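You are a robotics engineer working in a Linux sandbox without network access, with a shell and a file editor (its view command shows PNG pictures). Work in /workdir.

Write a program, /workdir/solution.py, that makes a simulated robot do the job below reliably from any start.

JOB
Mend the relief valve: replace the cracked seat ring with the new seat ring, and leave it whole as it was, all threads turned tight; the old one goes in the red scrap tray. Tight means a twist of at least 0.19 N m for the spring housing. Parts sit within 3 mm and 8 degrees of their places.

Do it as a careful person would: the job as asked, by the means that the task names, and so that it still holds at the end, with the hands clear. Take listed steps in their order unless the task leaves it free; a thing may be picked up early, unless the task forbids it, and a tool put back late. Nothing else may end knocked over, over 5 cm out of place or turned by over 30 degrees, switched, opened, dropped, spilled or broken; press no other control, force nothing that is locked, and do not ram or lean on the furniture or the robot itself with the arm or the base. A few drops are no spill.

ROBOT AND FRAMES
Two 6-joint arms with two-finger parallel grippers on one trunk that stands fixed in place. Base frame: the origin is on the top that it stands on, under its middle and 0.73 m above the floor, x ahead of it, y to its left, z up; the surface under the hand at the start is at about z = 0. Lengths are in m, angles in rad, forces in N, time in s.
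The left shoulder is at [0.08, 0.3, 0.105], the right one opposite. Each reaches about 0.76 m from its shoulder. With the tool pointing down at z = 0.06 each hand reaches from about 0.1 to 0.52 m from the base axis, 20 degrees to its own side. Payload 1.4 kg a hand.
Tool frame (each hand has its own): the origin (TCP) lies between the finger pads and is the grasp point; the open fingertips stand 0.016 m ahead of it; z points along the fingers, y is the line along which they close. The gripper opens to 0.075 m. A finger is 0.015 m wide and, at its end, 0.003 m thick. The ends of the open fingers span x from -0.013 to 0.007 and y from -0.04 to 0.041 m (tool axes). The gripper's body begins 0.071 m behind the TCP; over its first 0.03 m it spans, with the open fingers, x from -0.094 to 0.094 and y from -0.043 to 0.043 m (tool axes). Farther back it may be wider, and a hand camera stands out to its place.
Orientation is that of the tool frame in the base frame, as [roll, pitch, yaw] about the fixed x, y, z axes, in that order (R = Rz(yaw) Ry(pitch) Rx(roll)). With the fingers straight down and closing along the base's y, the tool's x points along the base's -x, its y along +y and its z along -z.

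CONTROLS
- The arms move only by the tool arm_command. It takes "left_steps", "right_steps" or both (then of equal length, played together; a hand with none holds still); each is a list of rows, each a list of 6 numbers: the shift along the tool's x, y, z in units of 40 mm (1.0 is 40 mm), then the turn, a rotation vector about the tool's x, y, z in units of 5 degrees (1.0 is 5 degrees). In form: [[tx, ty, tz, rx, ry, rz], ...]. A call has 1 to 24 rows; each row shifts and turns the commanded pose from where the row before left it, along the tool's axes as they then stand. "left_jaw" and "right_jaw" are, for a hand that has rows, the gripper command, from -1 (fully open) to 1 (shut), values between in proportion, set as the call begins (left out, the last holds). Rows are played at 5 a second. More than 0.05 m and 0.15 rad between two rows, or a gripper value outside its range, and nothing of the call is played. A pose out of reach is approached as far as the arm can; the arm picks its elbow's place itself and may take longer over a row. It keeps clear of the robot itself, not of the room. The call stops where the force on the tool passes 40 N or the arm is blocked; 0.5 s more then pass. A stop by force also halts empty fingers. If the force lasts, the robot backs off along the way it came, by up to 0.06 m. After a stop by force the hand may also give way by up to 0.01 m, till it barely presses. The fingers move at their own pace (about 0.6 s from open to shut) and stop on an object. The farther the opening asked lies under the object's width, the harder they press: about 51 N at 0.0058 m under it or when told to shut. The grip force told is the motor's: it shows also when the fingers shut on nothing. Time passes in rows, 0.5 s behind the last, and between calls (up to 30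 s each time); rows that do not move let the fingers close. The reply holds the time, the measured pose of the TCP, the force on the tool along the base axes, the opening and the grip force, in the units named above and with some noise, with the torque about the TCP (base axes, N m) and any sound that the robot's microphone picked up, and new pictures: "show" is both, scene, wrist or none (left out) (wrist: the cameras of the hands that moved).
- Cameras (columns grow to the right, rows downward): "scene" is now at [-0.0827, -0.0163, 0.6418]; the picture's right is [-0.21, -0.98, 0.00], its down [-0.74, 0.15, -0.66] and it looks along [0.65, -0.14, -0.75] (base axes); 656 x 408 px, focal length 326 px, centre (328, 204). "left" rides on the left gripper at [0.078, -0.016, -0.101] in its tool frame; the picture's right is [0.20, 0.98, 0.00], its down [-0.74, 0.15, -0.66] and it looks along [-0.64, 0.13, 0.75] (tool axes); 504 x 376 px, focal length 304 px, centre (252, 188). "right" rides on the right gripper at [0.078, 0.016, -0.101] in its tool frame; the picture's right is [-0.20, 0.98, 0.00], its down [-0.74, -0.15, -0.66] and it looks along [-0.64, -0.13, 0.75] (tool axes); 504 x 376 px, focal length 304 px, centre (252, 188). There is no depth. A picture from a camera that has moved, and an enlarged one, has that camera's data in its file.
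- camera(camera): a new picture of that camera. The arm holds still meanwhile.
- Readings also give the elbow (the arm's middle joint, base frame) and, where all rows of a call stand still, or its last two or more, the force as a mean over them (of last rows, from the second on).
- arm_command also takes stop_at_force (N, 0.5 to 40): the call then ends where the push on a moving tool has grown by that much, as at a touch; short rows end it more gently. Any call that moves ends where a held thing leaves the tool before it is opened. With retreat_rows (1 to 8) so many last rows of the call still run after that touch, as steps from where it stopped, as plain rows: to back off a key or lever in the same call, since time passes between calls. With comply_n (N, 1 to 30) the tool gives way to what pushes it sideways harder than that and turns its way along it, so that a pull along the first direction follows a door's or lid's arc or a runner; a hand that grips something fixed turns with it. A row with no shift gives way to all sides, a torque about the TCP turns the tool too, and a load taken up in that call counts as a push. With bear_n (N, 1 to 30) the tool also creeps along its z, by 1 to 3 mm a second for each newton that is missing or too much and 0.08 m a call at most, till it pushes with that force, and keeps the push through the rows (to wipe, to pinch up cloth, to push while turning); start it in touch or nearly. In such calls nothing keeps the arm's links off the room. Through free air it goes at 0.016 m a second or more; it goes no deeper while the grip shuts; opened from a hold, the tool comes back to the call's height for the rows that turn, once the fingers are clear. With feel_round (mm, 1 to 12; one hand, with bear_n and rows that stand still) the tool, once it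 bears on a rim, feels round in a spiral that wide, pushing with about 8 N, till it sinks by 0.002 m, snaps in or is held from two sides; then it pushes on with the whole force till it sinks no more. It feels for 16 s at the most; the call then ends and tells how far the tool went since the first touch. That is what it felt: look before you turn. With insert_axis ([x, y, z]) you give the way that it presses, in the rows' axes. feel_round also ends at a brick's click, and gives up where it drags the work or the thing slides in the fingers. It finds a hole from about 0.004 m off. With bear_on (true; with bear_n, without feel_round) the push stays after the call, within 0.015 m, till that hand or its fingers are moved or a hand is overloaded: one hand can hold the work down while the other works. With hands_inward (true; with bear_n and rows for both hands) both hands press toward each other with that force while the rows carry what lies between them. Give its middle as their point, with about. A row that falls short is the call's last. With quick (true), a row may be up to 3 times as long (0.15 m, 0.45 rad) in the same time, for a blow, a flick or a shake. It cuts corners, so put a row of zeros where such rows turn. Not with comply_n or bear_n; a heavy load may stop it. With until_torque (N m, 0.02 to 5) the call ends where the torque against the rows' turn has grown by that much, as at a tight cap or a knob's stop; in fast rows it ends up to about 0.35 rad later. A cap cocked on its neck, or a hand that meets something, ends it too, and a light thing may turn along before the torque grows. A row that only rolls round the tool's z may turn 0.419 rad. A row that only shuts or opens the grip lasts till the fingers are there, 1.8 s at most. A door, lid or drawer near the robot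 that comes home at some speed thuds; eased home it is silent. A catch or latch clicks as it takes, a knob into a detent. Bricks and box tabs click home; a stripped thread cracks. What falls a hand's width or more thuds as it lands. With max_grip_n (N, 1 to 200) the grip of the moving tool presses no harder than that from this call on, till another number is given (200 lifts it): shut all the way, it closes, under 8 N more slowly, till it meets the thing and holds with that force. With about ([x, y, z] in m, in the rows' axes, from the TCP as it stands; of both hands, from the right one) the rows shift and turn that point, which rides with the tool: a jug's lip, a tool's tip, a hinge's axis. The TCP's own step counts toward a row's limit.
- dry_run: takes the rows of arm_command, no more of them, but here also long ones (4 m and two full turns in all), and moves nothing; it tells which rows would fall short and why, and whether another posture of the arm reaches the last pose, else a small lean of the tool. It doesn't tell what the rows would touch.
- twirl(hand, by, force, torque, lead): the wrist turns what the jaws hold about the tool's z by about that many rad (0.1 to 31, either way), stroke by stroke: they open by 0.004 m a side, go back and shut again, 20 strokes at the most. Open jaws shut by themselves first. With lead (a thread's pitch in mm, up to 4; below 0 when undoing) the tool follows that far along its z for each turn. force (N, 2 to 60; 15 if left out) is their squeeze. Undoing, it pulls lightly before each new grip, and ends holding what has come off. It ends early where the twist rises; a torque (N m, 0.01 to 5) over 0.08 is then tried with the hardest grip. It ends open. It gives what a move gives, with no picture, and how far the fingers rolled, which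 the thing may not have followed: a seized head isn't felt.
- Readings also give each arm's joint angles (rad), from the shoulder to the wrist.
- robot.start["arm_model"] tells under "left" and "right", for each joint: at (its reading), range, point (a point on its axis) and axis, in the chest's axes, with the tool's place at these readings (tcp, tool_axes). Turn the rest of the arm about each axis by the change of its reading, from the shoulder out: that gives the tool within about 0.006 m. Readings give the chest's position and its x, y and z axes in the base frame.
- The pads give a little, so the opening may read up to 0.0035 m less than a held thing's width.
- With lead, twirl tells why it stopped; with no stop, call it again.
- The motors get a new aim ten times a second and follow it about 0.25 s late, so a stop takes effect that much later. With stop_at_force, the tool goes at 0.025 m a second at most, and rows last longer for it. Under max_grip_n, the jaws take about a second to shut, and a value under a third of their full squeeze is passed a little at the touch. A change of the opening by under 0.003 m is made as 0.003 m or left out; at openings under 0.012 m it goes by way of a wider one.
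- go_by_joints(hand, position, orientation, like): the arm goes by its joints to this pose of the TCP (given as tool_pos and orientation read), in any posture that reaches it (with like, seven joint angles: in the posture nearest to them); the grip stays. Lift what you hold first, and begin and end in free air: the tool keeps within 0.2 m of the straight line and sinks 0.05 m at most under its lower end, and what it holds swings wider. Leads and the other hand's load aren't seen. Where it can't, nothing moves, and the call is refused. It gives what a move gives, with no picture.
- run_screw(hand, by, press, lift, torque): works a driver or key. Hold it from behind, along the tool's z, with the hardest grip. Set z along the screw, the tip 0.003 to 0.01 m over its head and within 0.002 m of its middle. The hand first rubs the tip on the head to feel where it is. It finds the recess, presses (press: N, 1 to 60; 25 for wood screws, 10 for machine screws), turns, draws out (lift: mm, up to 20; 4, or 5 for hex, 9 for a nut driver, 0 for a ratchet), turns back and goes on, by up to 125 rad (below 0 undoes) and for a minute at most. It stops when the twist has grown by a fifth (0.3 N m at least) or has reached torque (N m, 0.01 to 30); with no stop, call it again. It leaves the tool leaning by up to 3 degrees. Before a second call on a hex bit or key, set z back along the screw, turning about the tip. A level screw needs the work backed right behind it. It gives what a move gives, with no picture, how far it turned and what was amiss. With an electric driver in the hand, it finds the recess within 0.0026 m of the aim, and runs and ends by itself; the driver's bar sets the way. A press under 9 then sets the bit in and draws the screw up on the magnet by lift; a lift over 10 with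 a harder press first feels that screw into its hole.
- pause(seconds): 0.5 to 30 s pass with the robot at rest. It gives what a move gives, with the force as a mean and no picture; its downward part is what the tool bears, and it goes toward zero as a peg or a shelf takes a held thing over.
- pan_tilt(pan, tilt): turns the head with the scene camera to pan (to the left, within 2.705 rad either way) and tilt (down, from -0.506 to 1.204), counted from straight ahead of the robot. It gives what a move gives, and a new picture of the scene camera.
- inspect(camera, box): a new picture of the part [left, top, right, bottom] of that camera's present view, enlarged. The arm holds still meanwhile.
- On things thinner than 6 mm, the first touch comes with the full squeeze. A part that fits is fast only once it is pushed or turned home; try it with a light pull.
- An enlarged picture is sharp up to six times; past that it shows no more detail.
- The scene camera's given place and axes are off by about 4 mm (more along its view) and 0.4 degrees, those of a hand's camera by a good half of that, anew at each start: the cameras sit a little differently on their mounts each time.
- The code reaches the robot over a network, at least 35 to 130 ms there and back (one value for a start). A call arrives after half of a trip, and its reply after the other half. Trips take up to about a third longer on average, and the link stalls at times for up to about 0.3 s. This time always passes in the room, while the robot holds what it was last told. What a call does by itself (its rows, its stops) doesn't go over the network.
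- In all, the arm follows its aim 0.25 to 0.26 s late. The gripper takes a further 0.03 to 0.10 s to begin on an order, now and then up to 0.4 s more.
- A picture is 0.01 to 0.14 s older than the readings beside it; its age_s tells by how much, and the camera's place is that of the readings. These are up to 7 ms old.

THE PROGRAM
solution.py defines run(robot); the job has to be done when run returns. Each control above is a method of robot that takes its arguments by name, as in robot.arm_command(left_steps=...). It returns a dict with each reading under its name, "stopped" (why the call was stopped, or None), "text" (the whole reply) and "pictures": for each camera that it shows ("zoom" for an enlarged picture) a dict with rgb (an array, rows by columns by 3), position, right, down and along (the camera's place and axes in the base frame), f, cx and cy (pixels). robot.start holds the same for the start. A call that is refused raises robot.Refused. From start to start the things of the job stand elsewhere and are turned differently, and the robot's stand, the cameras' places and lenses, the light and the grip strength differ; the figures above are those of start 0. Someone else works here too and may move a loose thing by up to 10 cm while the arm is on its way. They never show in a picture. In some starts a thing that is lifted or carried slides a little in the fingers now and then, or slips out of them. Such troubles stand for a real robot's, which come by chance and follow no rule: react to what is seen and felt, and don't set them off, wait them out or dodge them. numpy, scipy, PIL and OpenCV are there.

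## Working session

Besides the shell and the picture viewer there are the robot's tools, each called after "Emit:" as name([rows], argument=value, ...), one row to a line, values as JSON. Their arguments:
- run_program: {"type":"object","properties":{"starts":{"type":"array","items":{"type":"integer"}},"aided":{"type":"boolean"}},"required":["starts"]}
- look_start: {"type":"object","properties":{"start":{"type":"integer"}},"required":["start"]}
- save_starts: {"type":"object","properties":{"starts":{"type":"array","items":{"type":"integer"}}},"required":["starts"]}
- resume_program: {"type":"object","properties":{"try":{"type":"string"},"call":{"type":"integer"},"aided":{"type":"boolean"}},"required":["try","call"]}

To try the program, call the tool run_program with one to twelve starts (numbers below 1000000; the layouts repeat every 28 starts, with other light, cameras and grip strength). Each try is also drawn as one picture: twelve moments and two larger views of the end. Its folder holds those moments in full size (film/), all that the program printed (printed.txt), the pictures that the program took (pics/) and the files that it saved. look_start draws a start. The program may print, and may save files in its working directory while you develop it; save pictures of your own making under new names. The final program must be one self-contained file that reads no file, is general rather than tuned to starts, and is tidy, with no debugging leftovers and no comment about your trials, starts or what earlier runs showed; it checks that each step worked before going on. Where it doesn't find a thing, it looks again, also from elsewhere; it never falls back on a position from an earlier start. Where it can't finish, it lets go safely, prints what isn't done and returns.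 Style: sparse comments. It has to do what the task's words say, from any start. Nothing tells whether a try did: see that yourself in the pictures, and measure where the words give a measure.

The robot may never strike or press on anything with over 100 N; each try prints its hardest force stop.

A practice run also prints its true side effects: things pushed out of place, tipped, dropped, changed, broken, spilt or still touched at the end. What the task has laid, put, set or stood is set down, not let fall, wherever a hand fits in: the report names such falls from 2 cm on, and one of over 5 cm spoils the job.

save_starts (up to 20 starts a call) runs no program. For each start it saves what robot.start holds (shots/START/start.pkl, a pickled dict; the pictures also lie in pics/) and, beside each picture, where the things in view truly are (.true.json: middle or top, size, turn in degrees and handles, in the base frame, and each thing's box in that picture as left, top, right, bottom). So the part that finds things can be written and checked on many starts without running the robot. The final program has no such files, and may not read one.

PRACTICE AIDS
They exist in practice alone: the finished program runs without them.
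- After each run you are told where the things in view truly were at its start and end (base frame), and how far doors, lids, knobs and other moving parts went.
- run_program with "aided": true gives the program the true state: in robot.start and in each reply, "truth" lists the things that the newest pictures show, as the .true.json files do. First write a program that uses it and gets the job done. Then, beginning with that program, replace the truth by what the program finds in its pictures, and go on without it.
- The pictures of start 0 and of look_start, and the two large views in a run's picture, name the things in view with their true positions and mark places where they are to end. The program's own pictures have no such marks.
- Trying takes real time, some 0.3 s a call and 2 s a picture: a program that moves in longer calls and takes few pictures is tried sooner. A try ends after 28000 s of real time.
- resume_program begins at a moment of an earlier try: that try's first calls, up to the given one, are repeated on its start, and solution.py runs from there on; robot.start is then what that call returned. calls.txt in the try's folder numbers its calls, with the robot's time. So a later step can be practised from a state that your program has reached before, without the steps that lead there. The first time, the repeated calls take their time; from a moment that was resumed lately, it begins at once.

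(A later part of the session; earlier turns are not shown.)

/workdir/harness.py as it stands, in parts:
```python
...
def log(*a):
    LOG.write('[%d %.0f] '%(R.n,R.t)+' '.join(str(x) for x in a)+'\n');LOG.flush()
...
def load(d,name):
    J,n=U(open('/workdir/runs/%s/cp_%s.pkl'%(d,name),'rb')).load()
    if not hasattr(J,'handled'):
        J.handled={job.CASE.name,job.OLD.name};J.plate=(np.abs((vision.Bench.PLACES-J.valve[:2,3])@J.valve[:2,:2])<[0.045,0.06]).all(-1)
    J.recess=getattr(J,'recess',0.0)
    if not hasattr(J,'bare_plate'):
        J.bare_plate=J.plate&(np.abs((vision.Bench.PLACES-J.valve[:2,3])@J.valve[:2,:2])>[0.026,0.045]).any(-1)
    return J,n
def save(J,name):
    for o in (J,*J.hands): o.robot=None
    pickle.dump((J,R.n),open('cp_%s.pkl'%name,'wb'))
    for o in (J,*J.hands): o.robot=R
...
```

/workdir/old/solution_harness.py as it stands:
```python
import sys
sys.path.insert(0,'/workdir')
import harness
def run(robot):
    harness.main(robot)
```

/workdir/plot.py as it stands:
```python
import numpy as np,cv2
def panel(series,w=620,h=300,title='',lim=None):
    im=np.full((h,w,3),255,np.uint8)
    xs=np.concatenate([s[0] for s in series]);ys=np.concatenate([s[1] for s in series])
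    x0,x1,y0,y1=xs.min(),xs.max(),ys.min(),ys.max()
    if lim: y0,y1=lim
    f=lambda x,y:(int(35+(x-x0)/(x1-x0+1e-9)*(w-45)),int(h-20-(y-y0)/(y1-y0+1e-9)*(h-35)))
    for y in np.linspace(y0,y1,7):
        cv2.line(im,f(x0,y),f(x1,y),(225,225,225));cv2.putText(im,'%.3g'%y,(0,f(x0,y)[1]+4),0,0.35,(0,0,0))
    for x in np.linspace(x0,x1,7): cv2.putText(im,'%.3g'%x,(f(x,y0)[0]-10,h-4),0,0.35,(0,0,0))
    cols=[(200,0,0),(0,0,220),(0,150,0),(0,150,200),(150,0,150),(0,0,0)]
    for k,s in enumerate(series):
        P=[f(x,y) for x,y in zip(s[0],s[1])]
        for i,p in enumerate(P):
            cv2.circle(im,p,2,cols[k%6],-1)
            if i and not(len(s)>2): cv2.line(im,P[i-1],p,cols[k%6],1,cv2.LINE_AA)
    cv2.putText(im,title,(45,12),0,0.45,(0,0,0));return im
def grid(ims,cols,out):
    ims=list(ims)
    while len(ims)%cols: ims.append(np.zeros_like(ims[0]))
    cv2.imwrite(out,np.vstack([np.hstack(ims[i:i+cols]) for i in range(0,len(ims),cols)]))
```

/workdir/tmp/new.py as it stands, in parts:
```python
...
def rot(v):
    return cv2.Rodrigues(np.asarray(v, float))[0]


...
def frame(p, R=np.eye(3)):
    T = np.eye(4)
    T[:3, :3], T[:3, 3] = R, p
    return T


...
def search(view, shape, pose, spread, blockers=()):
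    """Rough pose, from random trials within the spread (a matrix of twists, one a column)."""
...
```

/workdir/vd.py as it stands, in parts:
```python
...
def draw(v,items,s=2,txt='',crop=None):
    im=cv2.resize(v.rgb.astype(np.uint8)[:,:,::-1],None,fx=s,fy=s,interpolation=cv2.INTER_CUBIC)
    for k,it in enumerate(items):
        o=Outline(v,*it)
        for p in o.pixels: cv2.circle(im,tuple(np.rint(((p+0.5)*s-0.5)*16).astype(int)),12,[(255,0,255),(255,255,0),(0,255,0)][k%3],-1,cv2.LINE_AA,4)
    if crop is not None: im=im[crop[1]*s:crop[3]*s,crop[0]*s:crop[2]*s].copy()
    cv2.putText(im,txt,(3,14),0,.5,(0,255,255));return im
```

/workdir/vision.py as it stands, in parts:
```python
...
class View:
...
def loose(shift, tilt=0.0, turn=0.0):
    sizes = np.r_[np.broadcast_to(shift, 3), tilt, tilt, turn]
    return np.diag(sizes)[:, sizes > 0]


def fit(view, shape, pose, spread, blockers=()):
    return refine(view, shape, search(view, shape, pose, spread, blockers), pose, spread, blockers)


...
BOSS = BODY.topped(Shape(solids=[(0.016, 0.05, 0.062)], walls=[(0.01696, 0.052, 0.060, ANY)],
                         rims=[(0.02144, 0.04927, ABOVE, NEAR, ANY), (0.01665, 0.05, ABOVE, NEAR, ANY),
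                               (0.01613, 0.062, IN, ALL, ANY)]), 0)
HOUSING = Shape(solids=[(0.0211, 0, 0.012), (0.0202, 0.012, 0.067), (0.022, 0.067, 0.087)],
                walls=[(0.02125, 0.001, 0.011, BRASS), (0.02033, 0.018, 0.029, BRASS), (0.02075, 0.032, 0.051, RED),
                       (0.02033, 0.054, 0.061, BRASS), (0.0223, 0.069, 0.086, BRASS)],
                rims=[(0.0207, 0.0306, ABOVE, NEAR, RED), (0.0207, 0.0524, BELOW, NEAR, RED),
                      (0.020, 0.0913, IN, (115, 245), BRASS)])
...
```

```bash
cd /workdir && cat vision.py
```

```text
from motion import *

# How the colour changes where an edge is crossed inward
ANY, MAT, BRASS, RED, WHITE, DARK = range(6)
CUES = np.array([[0, 0, 0], [-1, 1, 0], [0.3, 0.3, -0.7], [0.8, -0.8, 0], [0.5, -0.5, 0.6], [-0.2] * 3], np.float32)


class View:
    def __init__(self, picture):
        axes = np.column_stack([picture[k] for k in ("right", "down", "along")])
        self.pose = frame(picture["position"], Rotation.from_matrix(axes).as_matrix())
        self.f, self.centre = picture["f"], np.array([picture["cx"], picture["cy"]]) - 0.5
        self.rgb = np.asarray(picture["rgb"], np.float32)
        self.size = np.array(self.rgb.shape[1::-1])

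    @property
    def eye(self):
        return self.pose[:3, 3]

    def project(self, points):
        local = (points - self.eye) @ self.pose[:3, :3]
        return self.centre + self.f * local[..., :2] / np.maximum(local[..., 2:], 1e-3)

    def shows(self, pixels, margin=2):
        return ((pixels >= margin) & (pixels <= self.size - 1 - margin)).all(-1)


def hidden(points, eye, solids):
    """Which points a stack of coaxial cylinders (radius, low, high) hides from the eye."""
    out = np.zeros(len(points), bool)
    ray = eye - points
    for radius, low, high in solids:
        ends = (np.array([low + 2e-4, high - 2e-4]) - points[:, 2:]) / (ray[:, 2:] + 1e-9)
        first, last = np.clip(ends.min(1), 0, 1), np.clip(ends.max(1), 0, 1)
        nearest = np.clip(-(points[:, :2] * ray[:, :2]).sum(1) / (ray[:, :2] ** 2).sum(1), first, last)
        gap = np.linalg.norm(points[:, :2] + nearest[:, None] * ray[:, :2], axis=1)
        out |= (last > first) & (gap < radius - 2e-4)
    return out


class Shape:
    """A turned part as seen: its edges as points, tangents, inward directions and colour cues."""

    def __init__(self, solids=(), walls=(), rims=(), lines=None):
        self.solids, self.walls, self.rims, self.lines = list(solids), list(walls), list(rims), lines

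    def topped(self, other, z):
        return Shape(self.solids + [(r, a + z, b + z) for r, a, b in other.solids],
                     self.walls + [(r, a + z, b + z, cue) for r, a, b, cue in other.walls],
                     self.rims + [(r, a + z, *rest) for r, a, *rest in other.rims], self.lines)

    def either_way(self, height):
        """The shape as seen from the end that is nearer to the eye."""
        def lines(eye):
            flip, lift = (np.ones(3), 0) if eye[2] > height / 2 else (np.array([1, 1, -1]), height * UP)
            points, tangents, inward, cues = self.edges(eye * flip + lift)
            yield points * flip + lift, tangents * flip, inward * flip, cues
        return Shape(self.solids, lines=lines)

    def edges(self, eye):
        parts = list(self.lines(eye)) if self.lines else []
        facing, distance = np.arctan2(eye[1], eye[0]), np.hypot(*eye[:2])
        for radius, low, high, cue in self.walls:
            for side in (-1, 1):
                angle = facing + side * np.arccos(min(radius / distance, 1.0))
                out = np.array([np.cos(angle), np.sin(angle), 0])
                heights = np.linspace(low, high, int((high - low) / 0.0015) + 3)[1:-1, None]
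                parts.append((radius * out + heights * UP, UP, -out, cue))
        for radius, z, inward, span, cue in self.rims:
            angles = facing + np.radians(np.linspace(*span, int(radius * (span[1] - span[0]) / 0.09) + 2))
            out = np.column_stack([np.cos(angles), np.sin(angles), 0 * angles])
            parts.append((radius * out + z * UP, np.cross(UP, out), inward[0] * out + inward[1] * UP, cue))
        points, tangents, inward = (np.vstack([np.broadcast_to(p[k], p[0].shape) for p in parts]) for k in range(3))
        cues = np.concatenate([np.full(len(p[0]), p[3]) for p in parts])
        seen = ~hidden(points, eye, self.solids)
        return points[seen], tangents[seen], inward[seen], cues[seen]


def plate_outline(eye):
    bevel = 0.002
    half = PLATE_HALF - bevel
    for axis in (0, 1):
        for side in (-1, 1):
            out, along = side * np.eye(3)[axis], np.eye(3)[1 - axis]
            near = eye @ out > half[axis] + bevel
            core = half[axis] * out + (0.006 + (-1 if near else 1) * half[2]) * UP
            normal = np.cross(along, eye - core)
            normal *= np.sign(normal @ (out - UP if near else out + UP)) / np.linalg.norm(normal)
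            spots = np.linspace(-1, 1, 40)[:, None] * (half[1 - axis] - 0.003)
            yield core + bevel * normal + spots * along, along, normal, MAT


PLATE_HALF = np.array([0.045, 0.06, 0.006])
NEAR, ALL, FAR = (-75, 75), (-178, 178), (95, 265)
IN, OUT, ABOVE, BELOW = (-1, 0), (1, 0), (0, 1), (0, -1)


class Outline:
    """The edges of a shape at a pose, as one view should show them."""

    def __init__(self, view, shape, pose, blockers=()):
        inverse = np.linalg.inv(pose)
        points, tangents, inward, cues = shape.edges(apply(inverse, view.eye))
        points, tangents, inward = apply(pose, points), tangents @ pose[:3, :3].T, inward @ pose[:3, :3].T
        pixels = view.project(points)
        keep = view.shows(pixels)
        for blocker in blockers:
            keep &= ~blocker(points, view.eye)
        points, tangents, inward, self.cues, self.pixels = (a[keep] for a in (points, tangents, inward, cues, pixels))
        slopes = np.stack([view.project(points + 1e-5 * e) - self.pixels for e in np.eye(3)], -1) / 1e-5
        along = np.einsum("nij,nj->ni", slopes, tangents)
        self.along = along / (np.linalg.norm(along, axis=1, keepdims=True) + 1e-9)
        across = self.along[:, ::-1] * [1, -1]
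        self.across = across * np.where(np.einsum("ni,nij,nj->n", across, slopes, inward) < 0, -1, 1)[:, None]
        lever = points - pose[:3, 3]
        self.shift, self.slide = (np.hstack([g, np.cross(lever, g)]) for g in (
            np.einsum("ni,nij->nj", d, slopes) for d in (self.across, self.along)))
        self.view = view

    def response(self, cell, reach, width):
        """Edge strength on a small grid round each point; the first axis runs across the edge."""
        rgb = cv2.GaussianBlur(self.view.rgb, (0, 0), max(0.6 * cell, 0.7))
        a, b = np.arange(-reach - 1, reach + 2) * cell, np.arange(-width, width + 1) * cell
        at = (self.pixels[:, None, None] + a[:, None, None] * self.across[:, None, None]
              + b[:, None] * self.along[:, None, None]).astype(np.float32)
        flat = at.reshape(len(at), -1, 2)
        patch = cv2.remap(rgb, flat, None, cv2.INTER_LINEAR, borderMode=cv2.BORDER_REPLICATE).reshape(*at.shape[:3], 3)
        step = (patch[:, 2:] - patch[:, :-2]) * (110 / self.view.rgb.mean())
        signed = np.maximum(np.einsum("nabc,nc->nab", step, CUES[self.cues]), 0)
        return np.where((self.cues == ANY)[:, None, None], 0.4 * np.linalg.norm(step, axis=-1), signed)


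def search(view, shape, pose, spread, blockers=()):
    """Rough pose, from random trials within the spread (a matrix of twists, one a column)."""
    rng = np.random.default_rng(0)
    for scale in (1.0, 0.35):
        outline = Outline(view, shape, pose, blockers)
        if len(outline.cues) < 12:
            break
        shift, slide = outline.shift @ spread * scale, outline.slide @ spread * scale
        cell = max(np.median(np.sqrt((shift ** 2 + slide ** 2).sum(1))) * 2.4 / 22, 0.8)
        strength = outline.response(cell, 22, 22)
        strength = strength / (strength + 12) * np.where(outline.cues == ANY, 0.4, 1.0)[:, None, None]
        index = np.arange(len(shift))[:, None]
        trials = rng.normal(size=(spread.shape[1], 4000))
        for blur, jitter in ((1.6, 0.25), (1.2, 0.15), (0.8, 0.08), (0.5, 0.04), (0.5, 0)):
            field = gaussian_filter(strength, (0, blur, 0))
            a, b = (np.clip(np.rint(g @ trials / cell).astype(int) + 22, 0, 44) for g in (shift, slide))
            score = field[index, a, b].mean(0) - 0.003 * (trials ** 2).sum(0)
            best = trials[:, np.argsort(-score)[:40]]
            trials = np.hstack([best, np.repeat(best, 40, 1) + jitter * rng.normal(size=(len(best), 1600))])
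        pose = nudged(pose, spread @ best[:, 0] * scale)
    return pose


def refine(view, shape, pose, prior, spread, blockers=()):
    """Pose fitted to the nearest edges, and the share of the outline that lies on one."""
    unspread = np.linalg.pinv(spread)
    for widths in ((2.5, 1.8), (1.5, 1.0), (1.0, 0.8, 0.8)):
        outline = Outline(view, shape, pose, blockers)
        if len(outline.cues) < 12:
            return pose, 0.0, None
        strength, shift = outline.response(1.0, 8, 1).mean(2), outline.shift @ spread
        before, peak, after = strength[:, :-2], strength[:, 1:-1], strength[:, 2:]
        vertex = 0.5 * (after - before) / np.maximum(2 * peak - before - after, 1e-6)
        spots = np.arange(-7, 8) + np.clip(vertex, -0.5, 0.5)
        worth = (peak > before) * (peak >= after) * peak ** 2 / (peak ** 2 + 25)
        strayed = unspread @ twist(prior, pose)
        step = np.zeros(spread.shape[1])
        for width in widths:
            for _ in range(3):
                pull = worth * np.exp(-0.5 * ((spots - (shift @ step)[:, None]) / width) ** 2)
                weight = pull.sum(1) / (pull.sum(1) + 0.15)
                goal = (pull * spots).sum(1) / (pull.sum(1) + 1e-9)
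                pulled = shift.T * weight / 2.0 ** 2
                step = np.linalg.solve(pulled @ shift + np.eye(len(step)), pulled @ goal - strayed)
        pose = nudged(pose, spread @ step)
    return pose, float((pull.sum(1) > 0.2).mean()), (outline.shift.T * weight / 2.0 ** 2) @ outline.shift


def loose(shift, tilt=0.0, turn=0.0):
    sizes = np.r_[np.broadcast_to(shift, 3), tilt, tilt, turn]
    return np.diag(sizes)[:, sizes > 0]


def fit(view, shape, pose, spread, blockers=()):
    return refine(view, shape, search(view, shape, pose, spread, blockers), pose, spread, blockers)


def ring_shape(cue):
    return Shape(solids=[(0.0124, 0, 0.0115)], walls=[(0.01255, 0.001, 0.011, cue)],
                 rims=[(0.01255, 0.0007, ABOVE, NEAR, cue), (0.0123, 0.012, IN, FAR, ANY),
                       (0.0072, 0.012, OUT, NEAR, ANY), (0.0066, 0.0117, OUT, FAR, ANY)])


BODY = Shape(solids=[(0.0212, 0.012, 0.049)], walls=[(0.0213, 0.040, 0.049, BRASS)], lines=plate_outline)
BOSS = BODY.topped(Shape(solids=[(0.016, 0.05, 0.062)], walls=[(0.01696, 0.052, 0.060, ANY)],
                         rims=[(0.02144, 0.04927, ABOVE, NEAR, ANY), (0.01665, 0.05, ABOVE, NEAR, ANY),
                               (0.01613, 0.062, IN, ALL, ANY)]), 0)
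HOUSING = Shape(solids=[(0.0211, 0, 0.012), (0.0202, 0.012, 0.067), (0.022, 0.067, 0.087)],
                walls=[(0.02125, 0.001, 0.011, BRASS), (0.02033, 0.018, 0.029, BRASS), (0.02075, 0.032, 0.051, RED),
                       (0.02033, 0.054, 0.061, BRASS), (0.0223, 0.069, 0.086, BRASS)],
                rims=[(0.0207, 0.0306, ABOVE, NEAR, RED), (0.0207, 0.0524, BELOW, NEAR, RED),
                      (0.020, 0.0913, IN, (115, 245), BRASS)])
TOPPLED = HOUSING.topped(Shape(rims=[(0.0213, 0.0003, ABOVE, NEAR, BRASS), (0.0213, 0.0003, IN, FAR, BRASS),
                                     (0.0200, 0.0913, BELOW, NEAR, BRASS)]), 0)
STACK = Shape(solids=[(0.0139, 0, 0.0064), (0.0128, 0.007, 0.0124), (0.011, 0.013, 0.048), (0.0128, 0.048, 0.054),
                      (0.0066, 0.054, 0.0625)],
              walls=[(0.014, 0.0005, 0.006, ANY), (0.0129, 0.0075, 0.012, BRASS), (0.0129, 0.048, 0.054, DARK),
                     (0.00675, 0.054, 0.0625, DARK)],
              rims=[(0.014, -0.0002, ABOVE, NEAR, ANY), (0.014, 0.0064, BELOW, NEAR, ANY),
                    (0.0129, 0.00704, ABOVE, NEAR, BRASS), (0.0129, 0.0124, BELOW, NEAR, ANY)])
NEW_RING, OLD_RING = ring_shape(WHITE), ring_shape(ANY)
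PLATE, SHOULDER, SEAT, SEAT_TOP, THREAD_START, LABEL = 0.012, 0.05, 0.062, 0.074, 0.056, 0.0415
CLOSED = BODY.topped(HOUSING, SHOULDER)

FINGER_EDGES = np.array([[[5, 0, 15.7], [-4.8, 0, 15.2]], [[-5.5, 0, 14.8], [-13.5, 0, 6.5]],
                         [[5.6, 3, 15.5], [5.55, 5.5, 1.8]], [[5.55, 5.5, 1.8], [3.8, 8.5, -7.1]]]) / 1000


def finger_shape(opening):
    def lines(_):
        for side in (-1, 1):
            for k, (a, b) in enumerate((FINGER_EDGES + [0, opening / 2, 0]) * [1, side, 1]):
                yield np.linspace(a, b, 14)[1:-1], b - a, np.array([0, side if k < 2 else -side, 0]), DARK
    return Shape(lines=lines)


FINGER_HULL = np.array([[5, 0, 16], [-5, 0, 15.5], [5.6, 3, 16], [-5, 3, 15.5], [14, 3, -62], [14, 25, -62],
                        [-55, 0, -40], [-55, 0, -62], [-30, 25, -62]]) / 1000
PALM = np.array([[x, y, z] for x in (-0.05, 0.018) for y in (-0.08, 0.08) for z in (-0.09, -0.071)])


def convex_blocker(corners):
    planes = ConvexHull(corners).equations

    def blocks(points, eye):
        height, slope = points @ planes[:, :3].T + planes[:, 3], (eye - points) @ planes[:, :3].T + 1e-12
        cross = -height / slope
        return np.where(slope < 0, cross, 0).max(1) < np.where(slope > 0, cross, 1).min(1)
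    return blocks


def shape_blocker(shape, pose):
    return lambda points, eye: hidden(apply(inv(pose), points), apply(inv(pose), eye), shape.solids)


def around(pose, radius, low, high):
    return apply(pose, [[*radius * toward(angle), z] for angle in np.arange(8) * np.pi / 4 for z in (low, high)])


def label(view, pose):
    """The print on the housing's label by degrees round its axis, as far as it shows. It repeats after half a turn."""
    middle, out = apply(pose, LABEL * UP), np.array([rot(np.radians(bearing) * UP)[:, 0] for bearing in range(360)])
    points = middle + 0.0207 * out + np.linspace(-0.007, 0.007, 15)[:, None, None] * UP
    ink = cv2.remap(view.rgb[..., 1], view.project(points).astype(np.float32), None, cv2.INTER_LINEAR)
    facing = out @ (view.eye - middle) > 0.5 * norm((view.eye - middle)[:2])
    return ((ink - ink[:, facing].mean()) * facing).reshape(15, 2, 180).sum(1)


def take(robot, camera, lens, points=None):
    """A picture, enlarged round the given points."""
    if points is None:
        return View(robot.camera(camera=camera)["pictures"][camera])
    pixels = lens.project(points)
    low, high = np.clip(pixels.min(0), 0, lens.size), np.clip(pixels.max(0), 0, lens.size)
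    size = lens.size * max(((high - low) / lens.size).max(), 1 / 6)
    low = np.clip((low + high - size) / 2, 0, lens.size - size)
    high = low + size
    return View(robot.inspect(camera=camera, box=[int(v) for v in (*low, *high)])["pictures"]["zoom"])


class Hand(Arm):
    """An arm with its camera; each sight of the valve corrects the model of the arm."""

    def __init__(self, robot, name):
        super().__init__(robot, name)
        self.lens = View(robot.start["pictures"][name])
        self.mount = self.camera = inv(self.pose) @ self.lens.pose
        self.doubt = np.diag(np.r_[[0.03] * 6, 0.005, 0.005, 0.002] ** 2)
        self.sighted, self.part, self.held = self.q, None, None

    @property
    def carried(self):
        return self.pose @ self.held

    @property
    def lean(self):
        """The lean of the tool at which the held part is upright."""
        return np.arccos(-self.held[2, 2])

    def holds(self):
        return abs(self.opening - self.part.width) < self.part.play and self.squeeze > 5

    def look(self, points=None):
        self.lens.pose = self.pose @ self.camera
        view = take(self.robot, self.name, self.lens, points)
        self.agree(view.pose @ inv(self.mount))
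        view.pose = self.pose @ self.camera
        return view

    def fingers(self):
        hull = FINGER_HULL + [0, self.opening / 2, 0]
        return [convex_blocker(apply(self.pose, corners)) for corners in (hull, hull * [1, -1, 1], PALM)]

    def find_fingers(self):
        reach = self.opening / 2 + 0.015
        view = self.look(apply(self.pose, [[0.008, y, z] for y in (-reach, reach) for z in (-0.015, 0.028)]))
        seen, support, _ = fit(view, finger_shape(self.opening), self.pose, loose(0.003))
        if support > 0.6:
            self.camera = inv(seen) @ view.pose
        return support > 0.6

    def slopes(self, point):
        T, J = self.forward(self.q)
        return np.block([[J[:3] + np.cross(J[3:].T, point - T[:3, 3]).T, np.eye(3)], [J[3:], np.zeros((3, 3))]])

    def sight(self, view, shape, pose, blockers=()):
        """Corrects the arm's model, and the view with it, from a thing whose pose is known."""
        drift = 0.002 + 0.004 * min(np.abs(self.q - self.sighted).max(), 1.0)
        doubt = self.doubt + np.diag(np.r_[[drift] * 6, [0.0005] * 3] ** 2)
        G = self.slopes(pose[:3, 3])
        spread = np.linalg.cholesky(G @ doubt @ G.T)
        seen, support, knowledge = fit(view, shape, pose, spread, [*self.fingers(), *blockers])
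        if support < 0.55:
            return False
        true = pose @ inv(seen) @ self.pose
        H = self.slopes(true[:3, 3])
        for _ in range(3):
            step = doubt @ H.T @ np.linalg.solve(H @ doubt @ H.T, twist(self.pose, true))
            self.offsets, self.shift = self.offsets + step[:6], self.shift + step[6:]
        self.doubt, self.sighted = inv(inv(doubt) + G.T @ knowledge @ G), self.q
        view.pose = self.pose @ self.camera
        return True


class Bench:
    """One view of the table, sorted by colour and laid out flat."""
    CELL, CORNER = 0.002, np.array([-0.02, -0.62])
    PLACES = np.stack(np.mgrid[:360, :700], -1) * CELL + CORNER

    def __init__(self, view):
        self.view = view
        rgb = cv2.GaussianBlur(view.rgb, (0, 0), 0.8) + 6
        r, g, b = np.log(rgb).transpose(2, 0, 1)
        green = (np.abs(2 * g - r - b - 0.35) < 0.16) & (np.abs(r - b) < 0.35) & (rgb[..., 1] > 60)
        glaring = (rgb.min(-1) > 210) & (rgb.max(-1) > 255)
        mat = np.median(rgb[green], 0) if green.mean() > 0.01 else rgb.mean() * np.array([0.9, 1.1, 0.92])
        tone = np.log(rgb / mat)
        light = tone[..., 1]
        warm, cool = tone[..., 0] - light, tone[..., 2] - light
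        self.mat = (np.abs(warm) < 0.075) & (np.abs(cool) < 0.09) & (light > -0.9) & (light < 0.35)
        self.red = (warm > 0.75) & (cool > -0.35)
        self.ruddy = (warm > 0.55) & (cool > -0.45)
        self.brass = (warm > 0.1) & (cool < -0.25)
        self.pale = (warm > 0.09) & (warm < 0.35) & (cool > -0.1) & (light > -0.1) | glaring
        self.blue = cool - warm > 0.45
        self.black = (rgb.max(-1) < 0.5 * rgb.mean()) & ~self.blue
        self.brown = (warm > 0.35) & (warm < 0.8) & (cool > -0.3) & (light < -0.25)

    def flat(self, mask, z, nearer=0.0):
        to_eye = self.view.eye[:2] - self.PLACES
        places = self.PLACES + nearer * to_eye / (norm(to_eye, axis=-1, keepdims=True) + 1e-9)
        pixels = self.view.project(np.dstack([places, np.full(places.shape[:2], z)]))
        return cv2.remap(mask.astype(np.float32), pixels.astype(np.float32), None, cv2.INTER_LINEAR)

    def share(self, layer, inner, outer):
        n = int(outer / self.CELL)
        distance = np.hypot(*np.mgrid[-n:n + 1, -n:n + 1]) * self.CELL
        kernel = ((distance >= inner) & (distance <= outer)).astype(np.float32)
        return cv2.filter2D(layer, -1, kernel / kernel.sum())

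    def peaks(self, score, least, z):
        for _ in range(4):
            best = np.unravel_index(score.argmax(), score.shape)
            if score[best] < least:
                return
            yield frame([*self.PLACES[best], z])
            score = score * (norm(self.PLACES - self.PLACES[best], axis=-1) > 0.03)

    def housings(self, z):
        foot, top = (self.flat(self.brass, z + height) for height in (0.008, 0.088))
        cap = np.maximum(self.share(top, 0.008, 0.02) - self.share(top, 0.028, 0.04), 0)
        label = self.share(self.flat(self.ruddy, z + LABEL, 0.02), 0, 0.008)
        return self.peaks(self.share(foot, 0, 0.014) * cap * (0.3 + label), 0.03, z)

    def labels(self):
        red, brass = self.flat(self.ruddy, 0.035), self.flat(self.brass, 0.035)
        between = self.share(brass, 0.016, 0.034) - self.share(brass, 0.06, 0.07)
        return self.peaks(self.share(red, 0, 0.012) * np.clip(between, 0, 0.4), 0.03, 0)

    def rings(self, colour, ground, z=0.0, within=True):
        ring, ground = self.flat(colour, z + 0.009), self.flat(ground, z + 0.006)
        score = self.share(ring, 0.006, 0.013) - self.share(ring, 0.02, 0.026)
        return self.peaks(score * self.share(ground, 0.02, 0.03) * within, 0.1, z)

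    def springs(self):
        return self.peaks(self.share(self.flat(self.blue, 0.035), 0, 0.014), 0.3, 0.005)

    def tray(self):
        red = self.flat(self.red, 0.035) * self.flat(self.red, 0.002)
        evidence = red - np.maximum(self.flat(self.mat, 0.035), self.flat(self.mat, 0.002))
        grid, best = np.stack(np.mgrid[-42:43, -42:43], -1) * self.CELL, (0.25, None)
        for yaw in np.arange(18) * np.pi / 18:
            kernel = (np.abs(grid @ rot(yaw * UP)[:2, :2]) < [0.065, 0.05]).all(-1).astype(np.float32)
            score = cv2.filter2D(evidence, -1, kernel / kernel.sum())
            if score.max() > best[0]:
                best = score.max(), frame([*self.PLACES[score > score.max() - 0.005].mean(0), 0], rot(yaw * UP))
        return best[1]
```

```bash
cd /workdir && cat mont.py | head -30; python - <<'E'
from PIL import Image,ImageDraw
ids=[285,287,288,291,294,295,298,301,304,307,310,318,321,324,327,333,336,346,349,359,372,392,394,395]
W,H=315,235
M=Image.new('RGB',(W*6,H*4))
for i,k in enumerate(ids):
    im=Image.open('runs/091_start4067/pics/%03d_zoom.png'%k).convert('RGB').resize((W,H))
    ImageDraw.Draw(im).text((3,3),str(k),fill=(255,255,0))
    M.paste(im,(i%6*W,i//6*H))
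M.save('tmp/m.png')
E
```

```text
import sys
from PIL import Image, ImageDraw
def mont(fs,out,cols=2,scale=1.0,label=True):
    ims=[Image.open(f).convert('RGB') for f in fs]
    ims=[i.resize((int(i.width*scale),int(i.height*scale)),Image.LANCZOS) for i in ims]
    w=max(i.width for i in ims);h=max(i.height for i in ims)
    rows=(len(ims)+cols-1)//cols
    M=Image.new('RGB',(w*cols,h*rows))
    for k,i in enumerate(ims):
        if label: ImageDraw.Draw(i).text((3,3),'/'.join(fs[k].split('/')[-3::2]),fill=(255,255,0))
        M.paste(i,((k%cols)*w,(k//cols)*h))
    M.save(out)
if __name__=='__main__':
    mont(sys.argv[4:],sys.argv[1],int(sys.argv[2]),float(sys.argv[3]))
```

View /workdir/tmp/m.png

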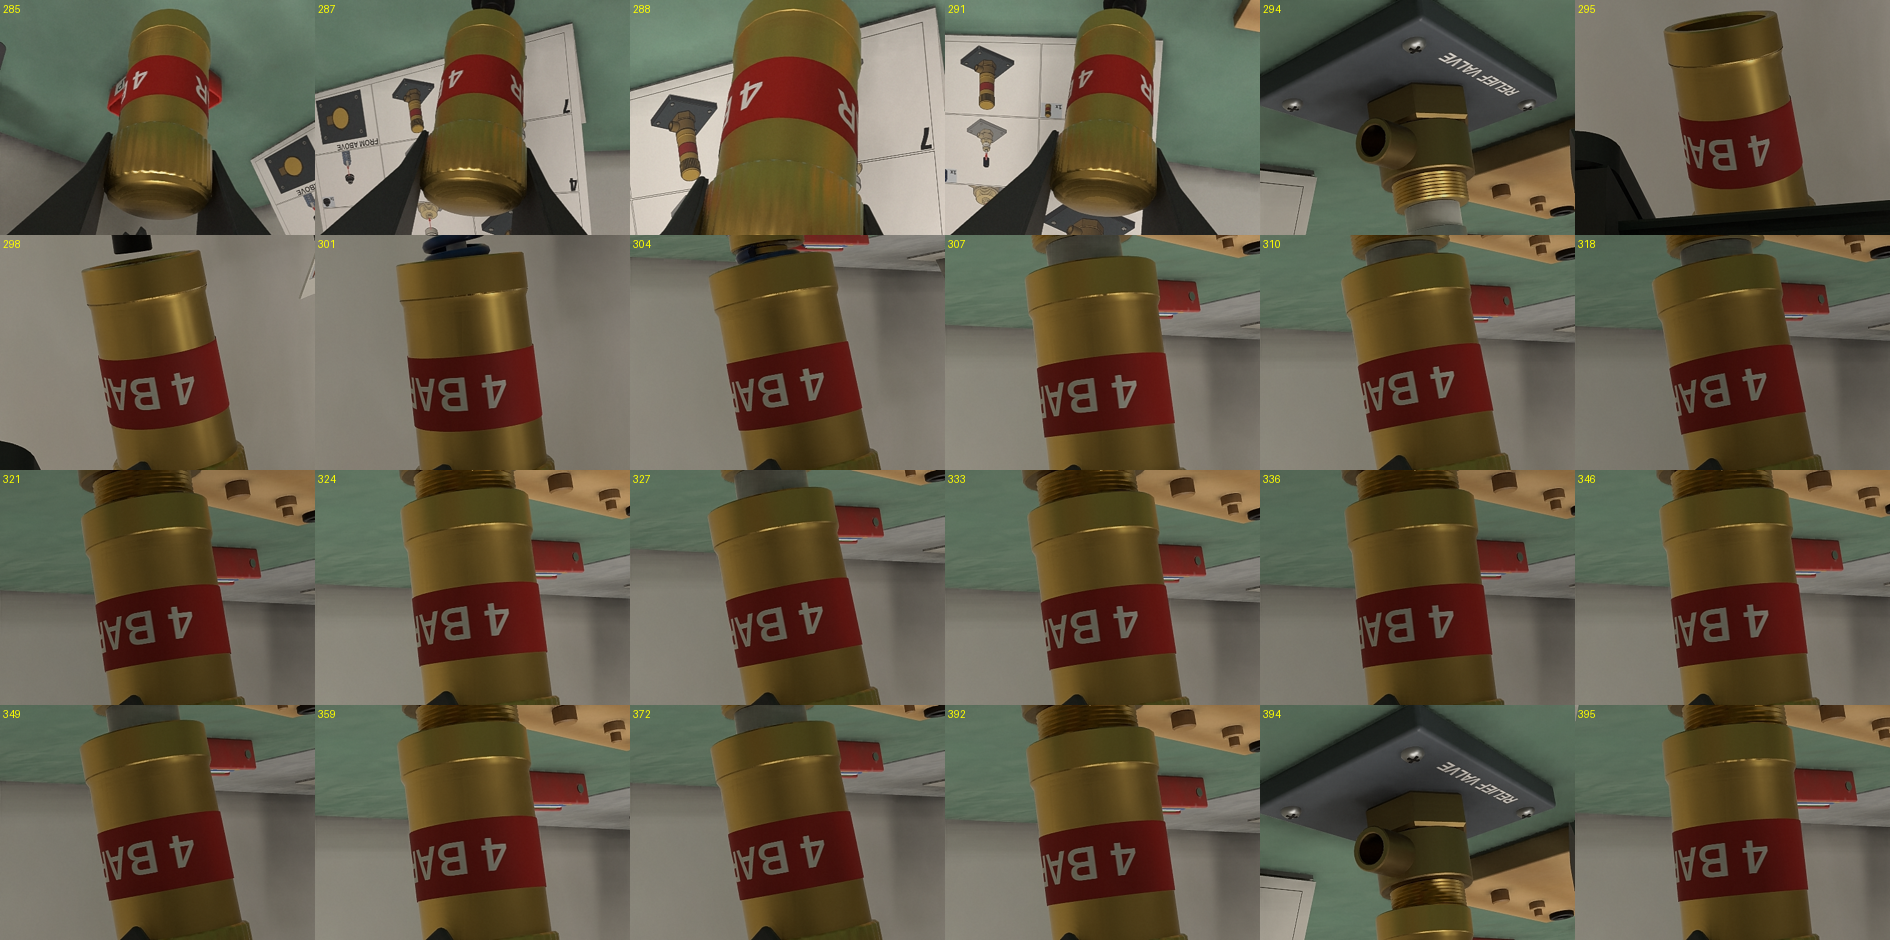

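```bash
cd /workdir && cat runs/091_start4067/pics/394_zoom.json; echo; cat > tmp/rel.py <<'E'
import sys,json,glob,numpy as np
sys.path.insert(0,'/workdir')
from vision import *
from PIL import Image
np.set_printoptions(precision=1,suppress=True,linewidth=170)
def V(d,k):
    j=json.load(open('runs/%s/pics/%03d_zoom.json'%(d,k)))
    j['rgb']=np.array(Image.open('runs/%s/pics/%03d_zoom.png'%(d,k)).convert('RGB'))
    return View(j)
d='091_start4067'
valve=frame([0.33,0.18,0],rot([0,0,0]))
pairs=[k for k in range(294,396) if glob.glob('runs/%s/pics/%03d_zoom.png'%(d,k)) and glob.glob('runs/%s/pics/%03d_zoom.png'%(d,k+1))]
v=V(d,294)
best=max((fit(v,BOSS,valve@frame([0,0,0],rot([0,0,y])),loose(0.012,0.05,0.08))[:2] for y in (0,np.pi/2)),key=lambda f:f[1])
P=best[0];print(best[1])
for k in pairs:
    if k<303: continue
    P,s,_=fit(V(d,k),BOSS,P,loose(0.001,0.005,0.005))
    c=[fit(V(d,k+1),HOUSING,P@frame([0,0,z]),loose(0.003,0.03))[:2] for z in (0.062,0.072,0.09)]
    H,s2=max(c,key=lambda f:f[1])
    r=inv(P)@H
    print(k,'%.2f %.2f'%(s,s2),r[:3,3]*1e3,r[:2,2]*1e3)
print(P)
E
python tmp/rel.py
```

```text
{"position": [0.1888, -0.067, 0.1257], "right": [-0.8143, 0.5731, 0.0928], "down": [0.1905, 0.1128, 0.9752], "along": [0.5484, 0.8117, -0.201], "f": 1028.1, "cx": 208.0, "cy": 382.8, "age_s": 0.053}
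0.7194244604316546
303 0.72 0.99 [ 0.4 -0.5 92.2] [-46.2  28.5]
306 0.72 0.97 [-0.6  0.4 71. ] [21.8 -5.1]
309 0.77 0.98 [ 1.1  0.5 68.3] [-36.7  18.6]
317 0.76 0.97 [ 1.5 -1.2 69.2] [-40.3  27.2]
320 0.59 0.93 [ 0.7 -0.1 60.3] [-10.9   7.2]
323 0.60 0.95 [ 1.1 -0.  60.1] [18.9 -6.1]
326 0.73 0.97 [ 1.7 -0.7 72.2] [-45.1  31.2]
329 0.69 0.98 [ 1.  -0.8 71. ] [-42.7  30.2]
332 0.57 0.93 [-0.1  0.5 60.2] [4.2 5.7]
335 0.63 0.94 [ 0.7  0.4 60.3] [25.3 -6.5]
338 0.72 0.98 [ 0.9 -0.5 70.6] [-50.   32.2]
342 0.60 0.93 [ 0.   0.5 60.2] [-3.7  9.7]
345 0.60 0.94 [ 0.7  0.6 60.2] [22.5 -1.9]
348 0.71 0.96 [ 1.2 -1.1 72. ] [-41.8  28.4]
352 0.69 0.98 [ 0.8 -1.6 70. ] [-34.2  26.2]
355 0.59 0.95 [-0.1 -0.3 60.1] [ 8.6 -0.7]
358 0.59 0.94 [ 2.5 -1.1 59.9] [11.3 -5.3]
361 0.72 0.97 [ 0.8 -1.  71.7] [-46.   26.8]
364 0.56 0.94 [ 0.  -0.3 60.2] [ 6.8 -1.2]
368 0.60 0.96 [ 2.5 -0.6 60. ] [ 29.8 -14. ]
371 0.70 0.97 [ 0.2 -1.2 71.1] [-39.2  33.3]
375 0.63 0.97 [ 0.4 -1.4 71.3] [-38.6  35.1]
379 0.64 0.97 [ 0.7 -1.1 71.2] [-38.1  34.3]
382 0.56 0.94 [ 0.   0.1 60.3] [10.2  5.2]
385 0.57 0.95 [ 2.8 -0.8 60.1] [28.  -5.2]
388 0.67 0.96 [ 1.2 -0.8 72.4] [-42.4  34.9]
391 0.57 0.95 [ 0.1  0.  60.3] [13.8  7.1]
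394 0.57 0.95 [ 3.9 -0.2 60.1] [39.1 -6.3]
[[ 1.  -0.1 -0.   0.3]
 [ 0.1  1.   0.   0.2]
 [ 0.  -0.   1.  -0. ]
 [ 0.   0.   0.   1. ]]
```

```bash
cd /workdir && cat downs.py; cat > solution.py <<'E'
import numpy as np
def run(robot):
    r=robot.camera(camera='right')
    for t in r['truth']:
        if any(k in t['name'] for k in ('housing','ring','poppet','spring')): print({k:v for k,v in t.items() if k!='box'})
    r=robot.pause(seconds=0.5)
    print(r['text'])
    for cam,box in (('right',[170,60,340,187]),('scene',[240,130,340,230]),('left',[100,0,400,220])):
        robot.camera(camera=cam);robot.inspect(camera=cam,box=box)
E
```

```text
import sys,glob,re,os
for b in sys.argv[1:]:
    for d in sorted(glob.glob('runs/%s_start*'%b)):
        if not os.path.exists(d+'/log.txt'): continue
        st=None;out={}
        for l in open(d+'/log.txt'):
            m=re.search(r'== (\w+)',l)
            if m: st=m.group(1)
            m=re.search(r'down (\S+) \[(.*)\]',l)
            if m:
                v=[float(x) for x in m.group(2).split()]
                out.setdefault(st,[]).append(('' if float(m.group(1))==0 else '>')+'%.1f'%v[2])
        print(d[5:].ljust(14),' | '.join(k[4:8]+' '+' '.join(v).replace(' >','>') for k,v in out.items()))
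```

Emit:
resume_program(try="091_start4067", call=354, aided=true)

```text
start 4067: the program ran to its end; ended at 496 s after 8 calls; force stops 0; side effects: rf bonnet is still touched; picture: runs/092_start4067/film.png
truly, at the start (base frame, m): new seat ring middle [0.325, -0.016, 0.006], turned 150.0 degrees; spring housing middle [0.33, 0.18, 0.097], turned -90.0 degrees; scrap top [0.283, -0.127, 0.004], turned -95.0 degrees; ear defenders middle [0.42, -0.31, 0.041], turned -78.0 degrees; small parts board middle [0.34, 0.4, 0.015], turned -90.0 degrees; red scrap tray middle [0.283, -0.127, 0.018], turned -95.0 degrees; relief valve leaflet middle [0.581, 0.047, 0.133], turned -80.0 degrees; hex key set middle [0.54, 0.6, 0.014], turned -80.0 degrees; spring clamp middle [0.369, 0.7, 0.012], turned -20.0 degrees
truly, at the end (base frame, m): spring housing middle [0.329, 0.177, 0.109], turned -89.0 degrees; cracked seat ring middle [0.279, -0.122, 0.01], turned -128.0 degrees; scrap top [0.283, -0.127, 0.004], turned -95.0 degrees; red scrap tray middle [0.283, -0.127, 0.018], turned -95.0 degrees; small parts board middle [0.34, 0.4, 0.015], turned -90.0 degrees; relief valve leaflet middle [0.581, 0.047, 0.133], turned -80.0 degrees; ear defenders middle [0.42, -0.31, 0.041], turned -78.0 degrees
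{'name': 'new seat ring', 'centre': [0.33, 0.18, 0.068], 'size': [0.025, 0.025, 0.012], 'yaw': -149.0, 'tilt': 0, 'foot_top_z': [0.062, 0.074]}
{'name': 'spring housing', 'centre': [0.328, 0.177, 0.109], 'size': [0.045, 0.045, 0.093], 'yaw': -89.0, 'tilt': 1, 'foot_top_z': [0.062, 0.156]}
time: 495.1
left_tool_pos: [0.3276, 0.1748, 0.1432]
left_orientation: [-3.108, 0.658, 3.077]
left_ft_force: [-4.5, 1.2, 1.2]
left_mean force: [-4.14, 2.63, 0.55]
left_moment: [0.04, 0.09, -0.01]
left_opening: 0.0445
left_grip_force: 31.8
left_joint angles: [0.522, -0.319, 0.0, 2.107, 0.737, 1.813, 0.368]
left_elbow: [0.0052, 0.3311, 0.356]
right_tool_pos: [0.2588, 0.0371, 0.0949]
right_orientation: [-3.105, 0.658, -1.998]
right_ft_force: [1.2, -1.2, 0.7]
right_mean force: [0.17, -0.64, 0.38]
right_moment: [-0.05, 0.02, 0.03]
right_opening: 0.0751
right_grip_force: 0.0
right_joint angles: [1.035, 0.051, 0.0, 1.988, 0.445, 1.543, -0.086]
right_elbow: [0.077, -0.2709, 0.3691]
chest position: [0.0002, 0.0001, 0.105]
chest axes: [[1.0, 0.0, 0.0], [0.0, 1.0, 0.0], [0.0, 0.0, 1.0]]
head pan, tilt: [0.099, 0.949]
```

```bash
cd /workdir && cat vd.py && cat >> tmp/rel.py <<'E'
from vd import draw
ims=[]
for k in (294,391):
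    v=V(d,k);P,s,_=fit(v,BOSS,P,loose(0.003,0.02,0.02));print(k,s,P[:3,3]*1e3)
    ims.append(draw(v,[(BOSS,P,())],2,'%d %.2f'%(k,s)))
cv2.imwrite('tmp/m.png',np.hstack(ims))
E
python tmp/rel.py | tail -2
```

```text
import json,pickle,glob,time
from vision import *
import vision
from plot import grid
from PIL import Image
np.set_printoptions(precision=2,suppress=True,linewidth=170)
def loadv(f):
    d=json.load(open(f.replace('.png','.json')));d['rgb']=np.array(Image.open(f).convert('RGB'));return View(d)
def draw(v,items,s=2,txt='',crop=None):
    im=cv2.resize(v.rgb.astype(np.uint8)[:,:,::-1],None,fx=s,fy=s,interpolation=cv2.INTER_CUBIC)
    for k,it in enumerate(items):
        o=Outline(v,*it)
        for p in o.pixels: cv2.circle(im,tuple(np.rint(((p+0.5)*s-0.5)*16).astype(int)),12,[(255,0,255),(255,255,0),(0,255,0)][k%3],-1,cv2.LINE_AA,4)
    if crop is not None: im=im[crop[1]*s:crop[3]*s,crop[0]*s:crop[2]*s].copy()
    cv2.putText(im,txt,(3,14),0,.5,(0,255,255));return im
294 0.7194244604316546 [329.31 172.43  -4.97]
391 0.5800711743772242 [328.39 170.91  -4.12]
```

View /workdir/tmp/m.png

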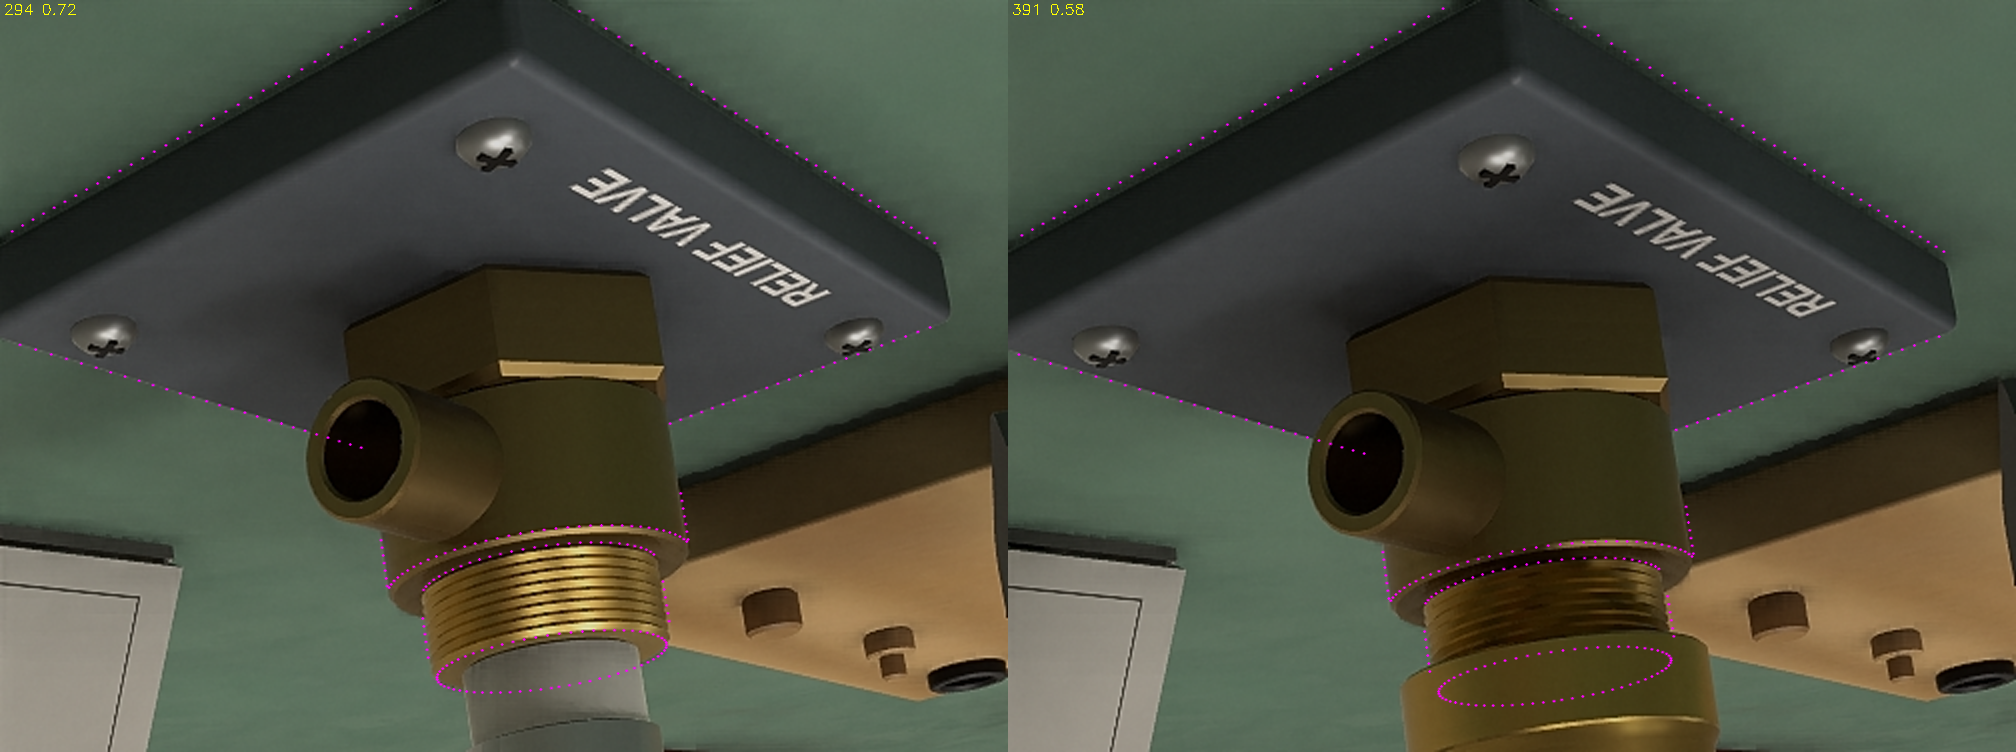

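```bash
cd /workdir && python - <<'E'
import glob,re,os,collections
C=collections.defaultdict(collections.Counter);long=[]
for d in sorted(glob.glob('runs/0[6-8]*_start*')):
    if not os.path.exists(d+'/log.txt'): continue
    st=None;seq=[];stage=0
    for l in open(d+'/log.txt'):
        m=re.search(r'== (\w+)',l)
        if m: st=m.group(1);seq=[];stage=0
        m=re.search(r'down (\S+) \[(.*)\]',l)
        if m:
            v=[float(x) for x in m.group(2).split()]
            seq.append((float(m.group(1))>0,v))
            if v[2]<2:
                C[st,stage%3 if st=='fit_housing' else 0][len(seq)]+=1
                if len(seq)>2: long.append((d[5:],st,stage,seq))
                seq=[];stage+=1
for k in sorted(C,key=str): print(k,sorted(C[k].items()))
for d,st,stage,seq in long[-16:]: print(d,st,stage,' '.join(('>' if s else '|')+'%.1f,%.1f,%.1f'%tuple(v) for s,v in seq))
E
cat solution_harness.py
```

```text
('fit_housing', 0) [(1, 82), (2, 1)]
('fit_housing', 1) [(1, 82), (8, 1)]
('fit_housing', 2) [(1, 81), (4, 1), (9, 1)]
('fit_new_ring', 0) [(1, 80), (2, 3), (3, 1)]
('fit_poppet', 0) [(1, 81), (2, 2), (4, 1)]
065_start3026 fit_housing 1 |-0.8,-0.1,5.1 >0.6,0.3,2.3 |0.6,0.6,5.9 >1.9,1.5,2.8 |-0.5,-0.8,6.5 >0.3,-1.0,3.6 |0.6,-0.4,3.4 >2.6,0.6,0.3
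065_start3026 fit_housing 2 |-0.6,0.5,6.7 >1.0,1.8,4.0 |-0.1,-0.3,2.9 >-0.2,0.1,0.8
075_start3508 fit_housing 2 |0.7,0.2,3.3 >1.0,0.0,3.0 |0.1,0.1,3.2 >1.0,-0.0,2.9 |-0.9,-0.2,3.1 >1.4,0.4,3.0 |-0.2,0.4,3.1 >2.2,1.0,2.9 |1.6,-2.5,-1.3
075_start3509 fit_new_ring 0 |0.9,0.7,4.2 >0.8,0.3,3.1 |-0.3,-0.4,-0.1
075_start3513 fit_poppet 0 |2.8,-1.6,10.5 >3.6,-3.9,5.3 |-1.5,-0.1,4.7 >0.2,-1.1,0.0
import sys; sys.path.insert(0,'/workdir')
import harness
def run(robot): harness.main(robot)
```

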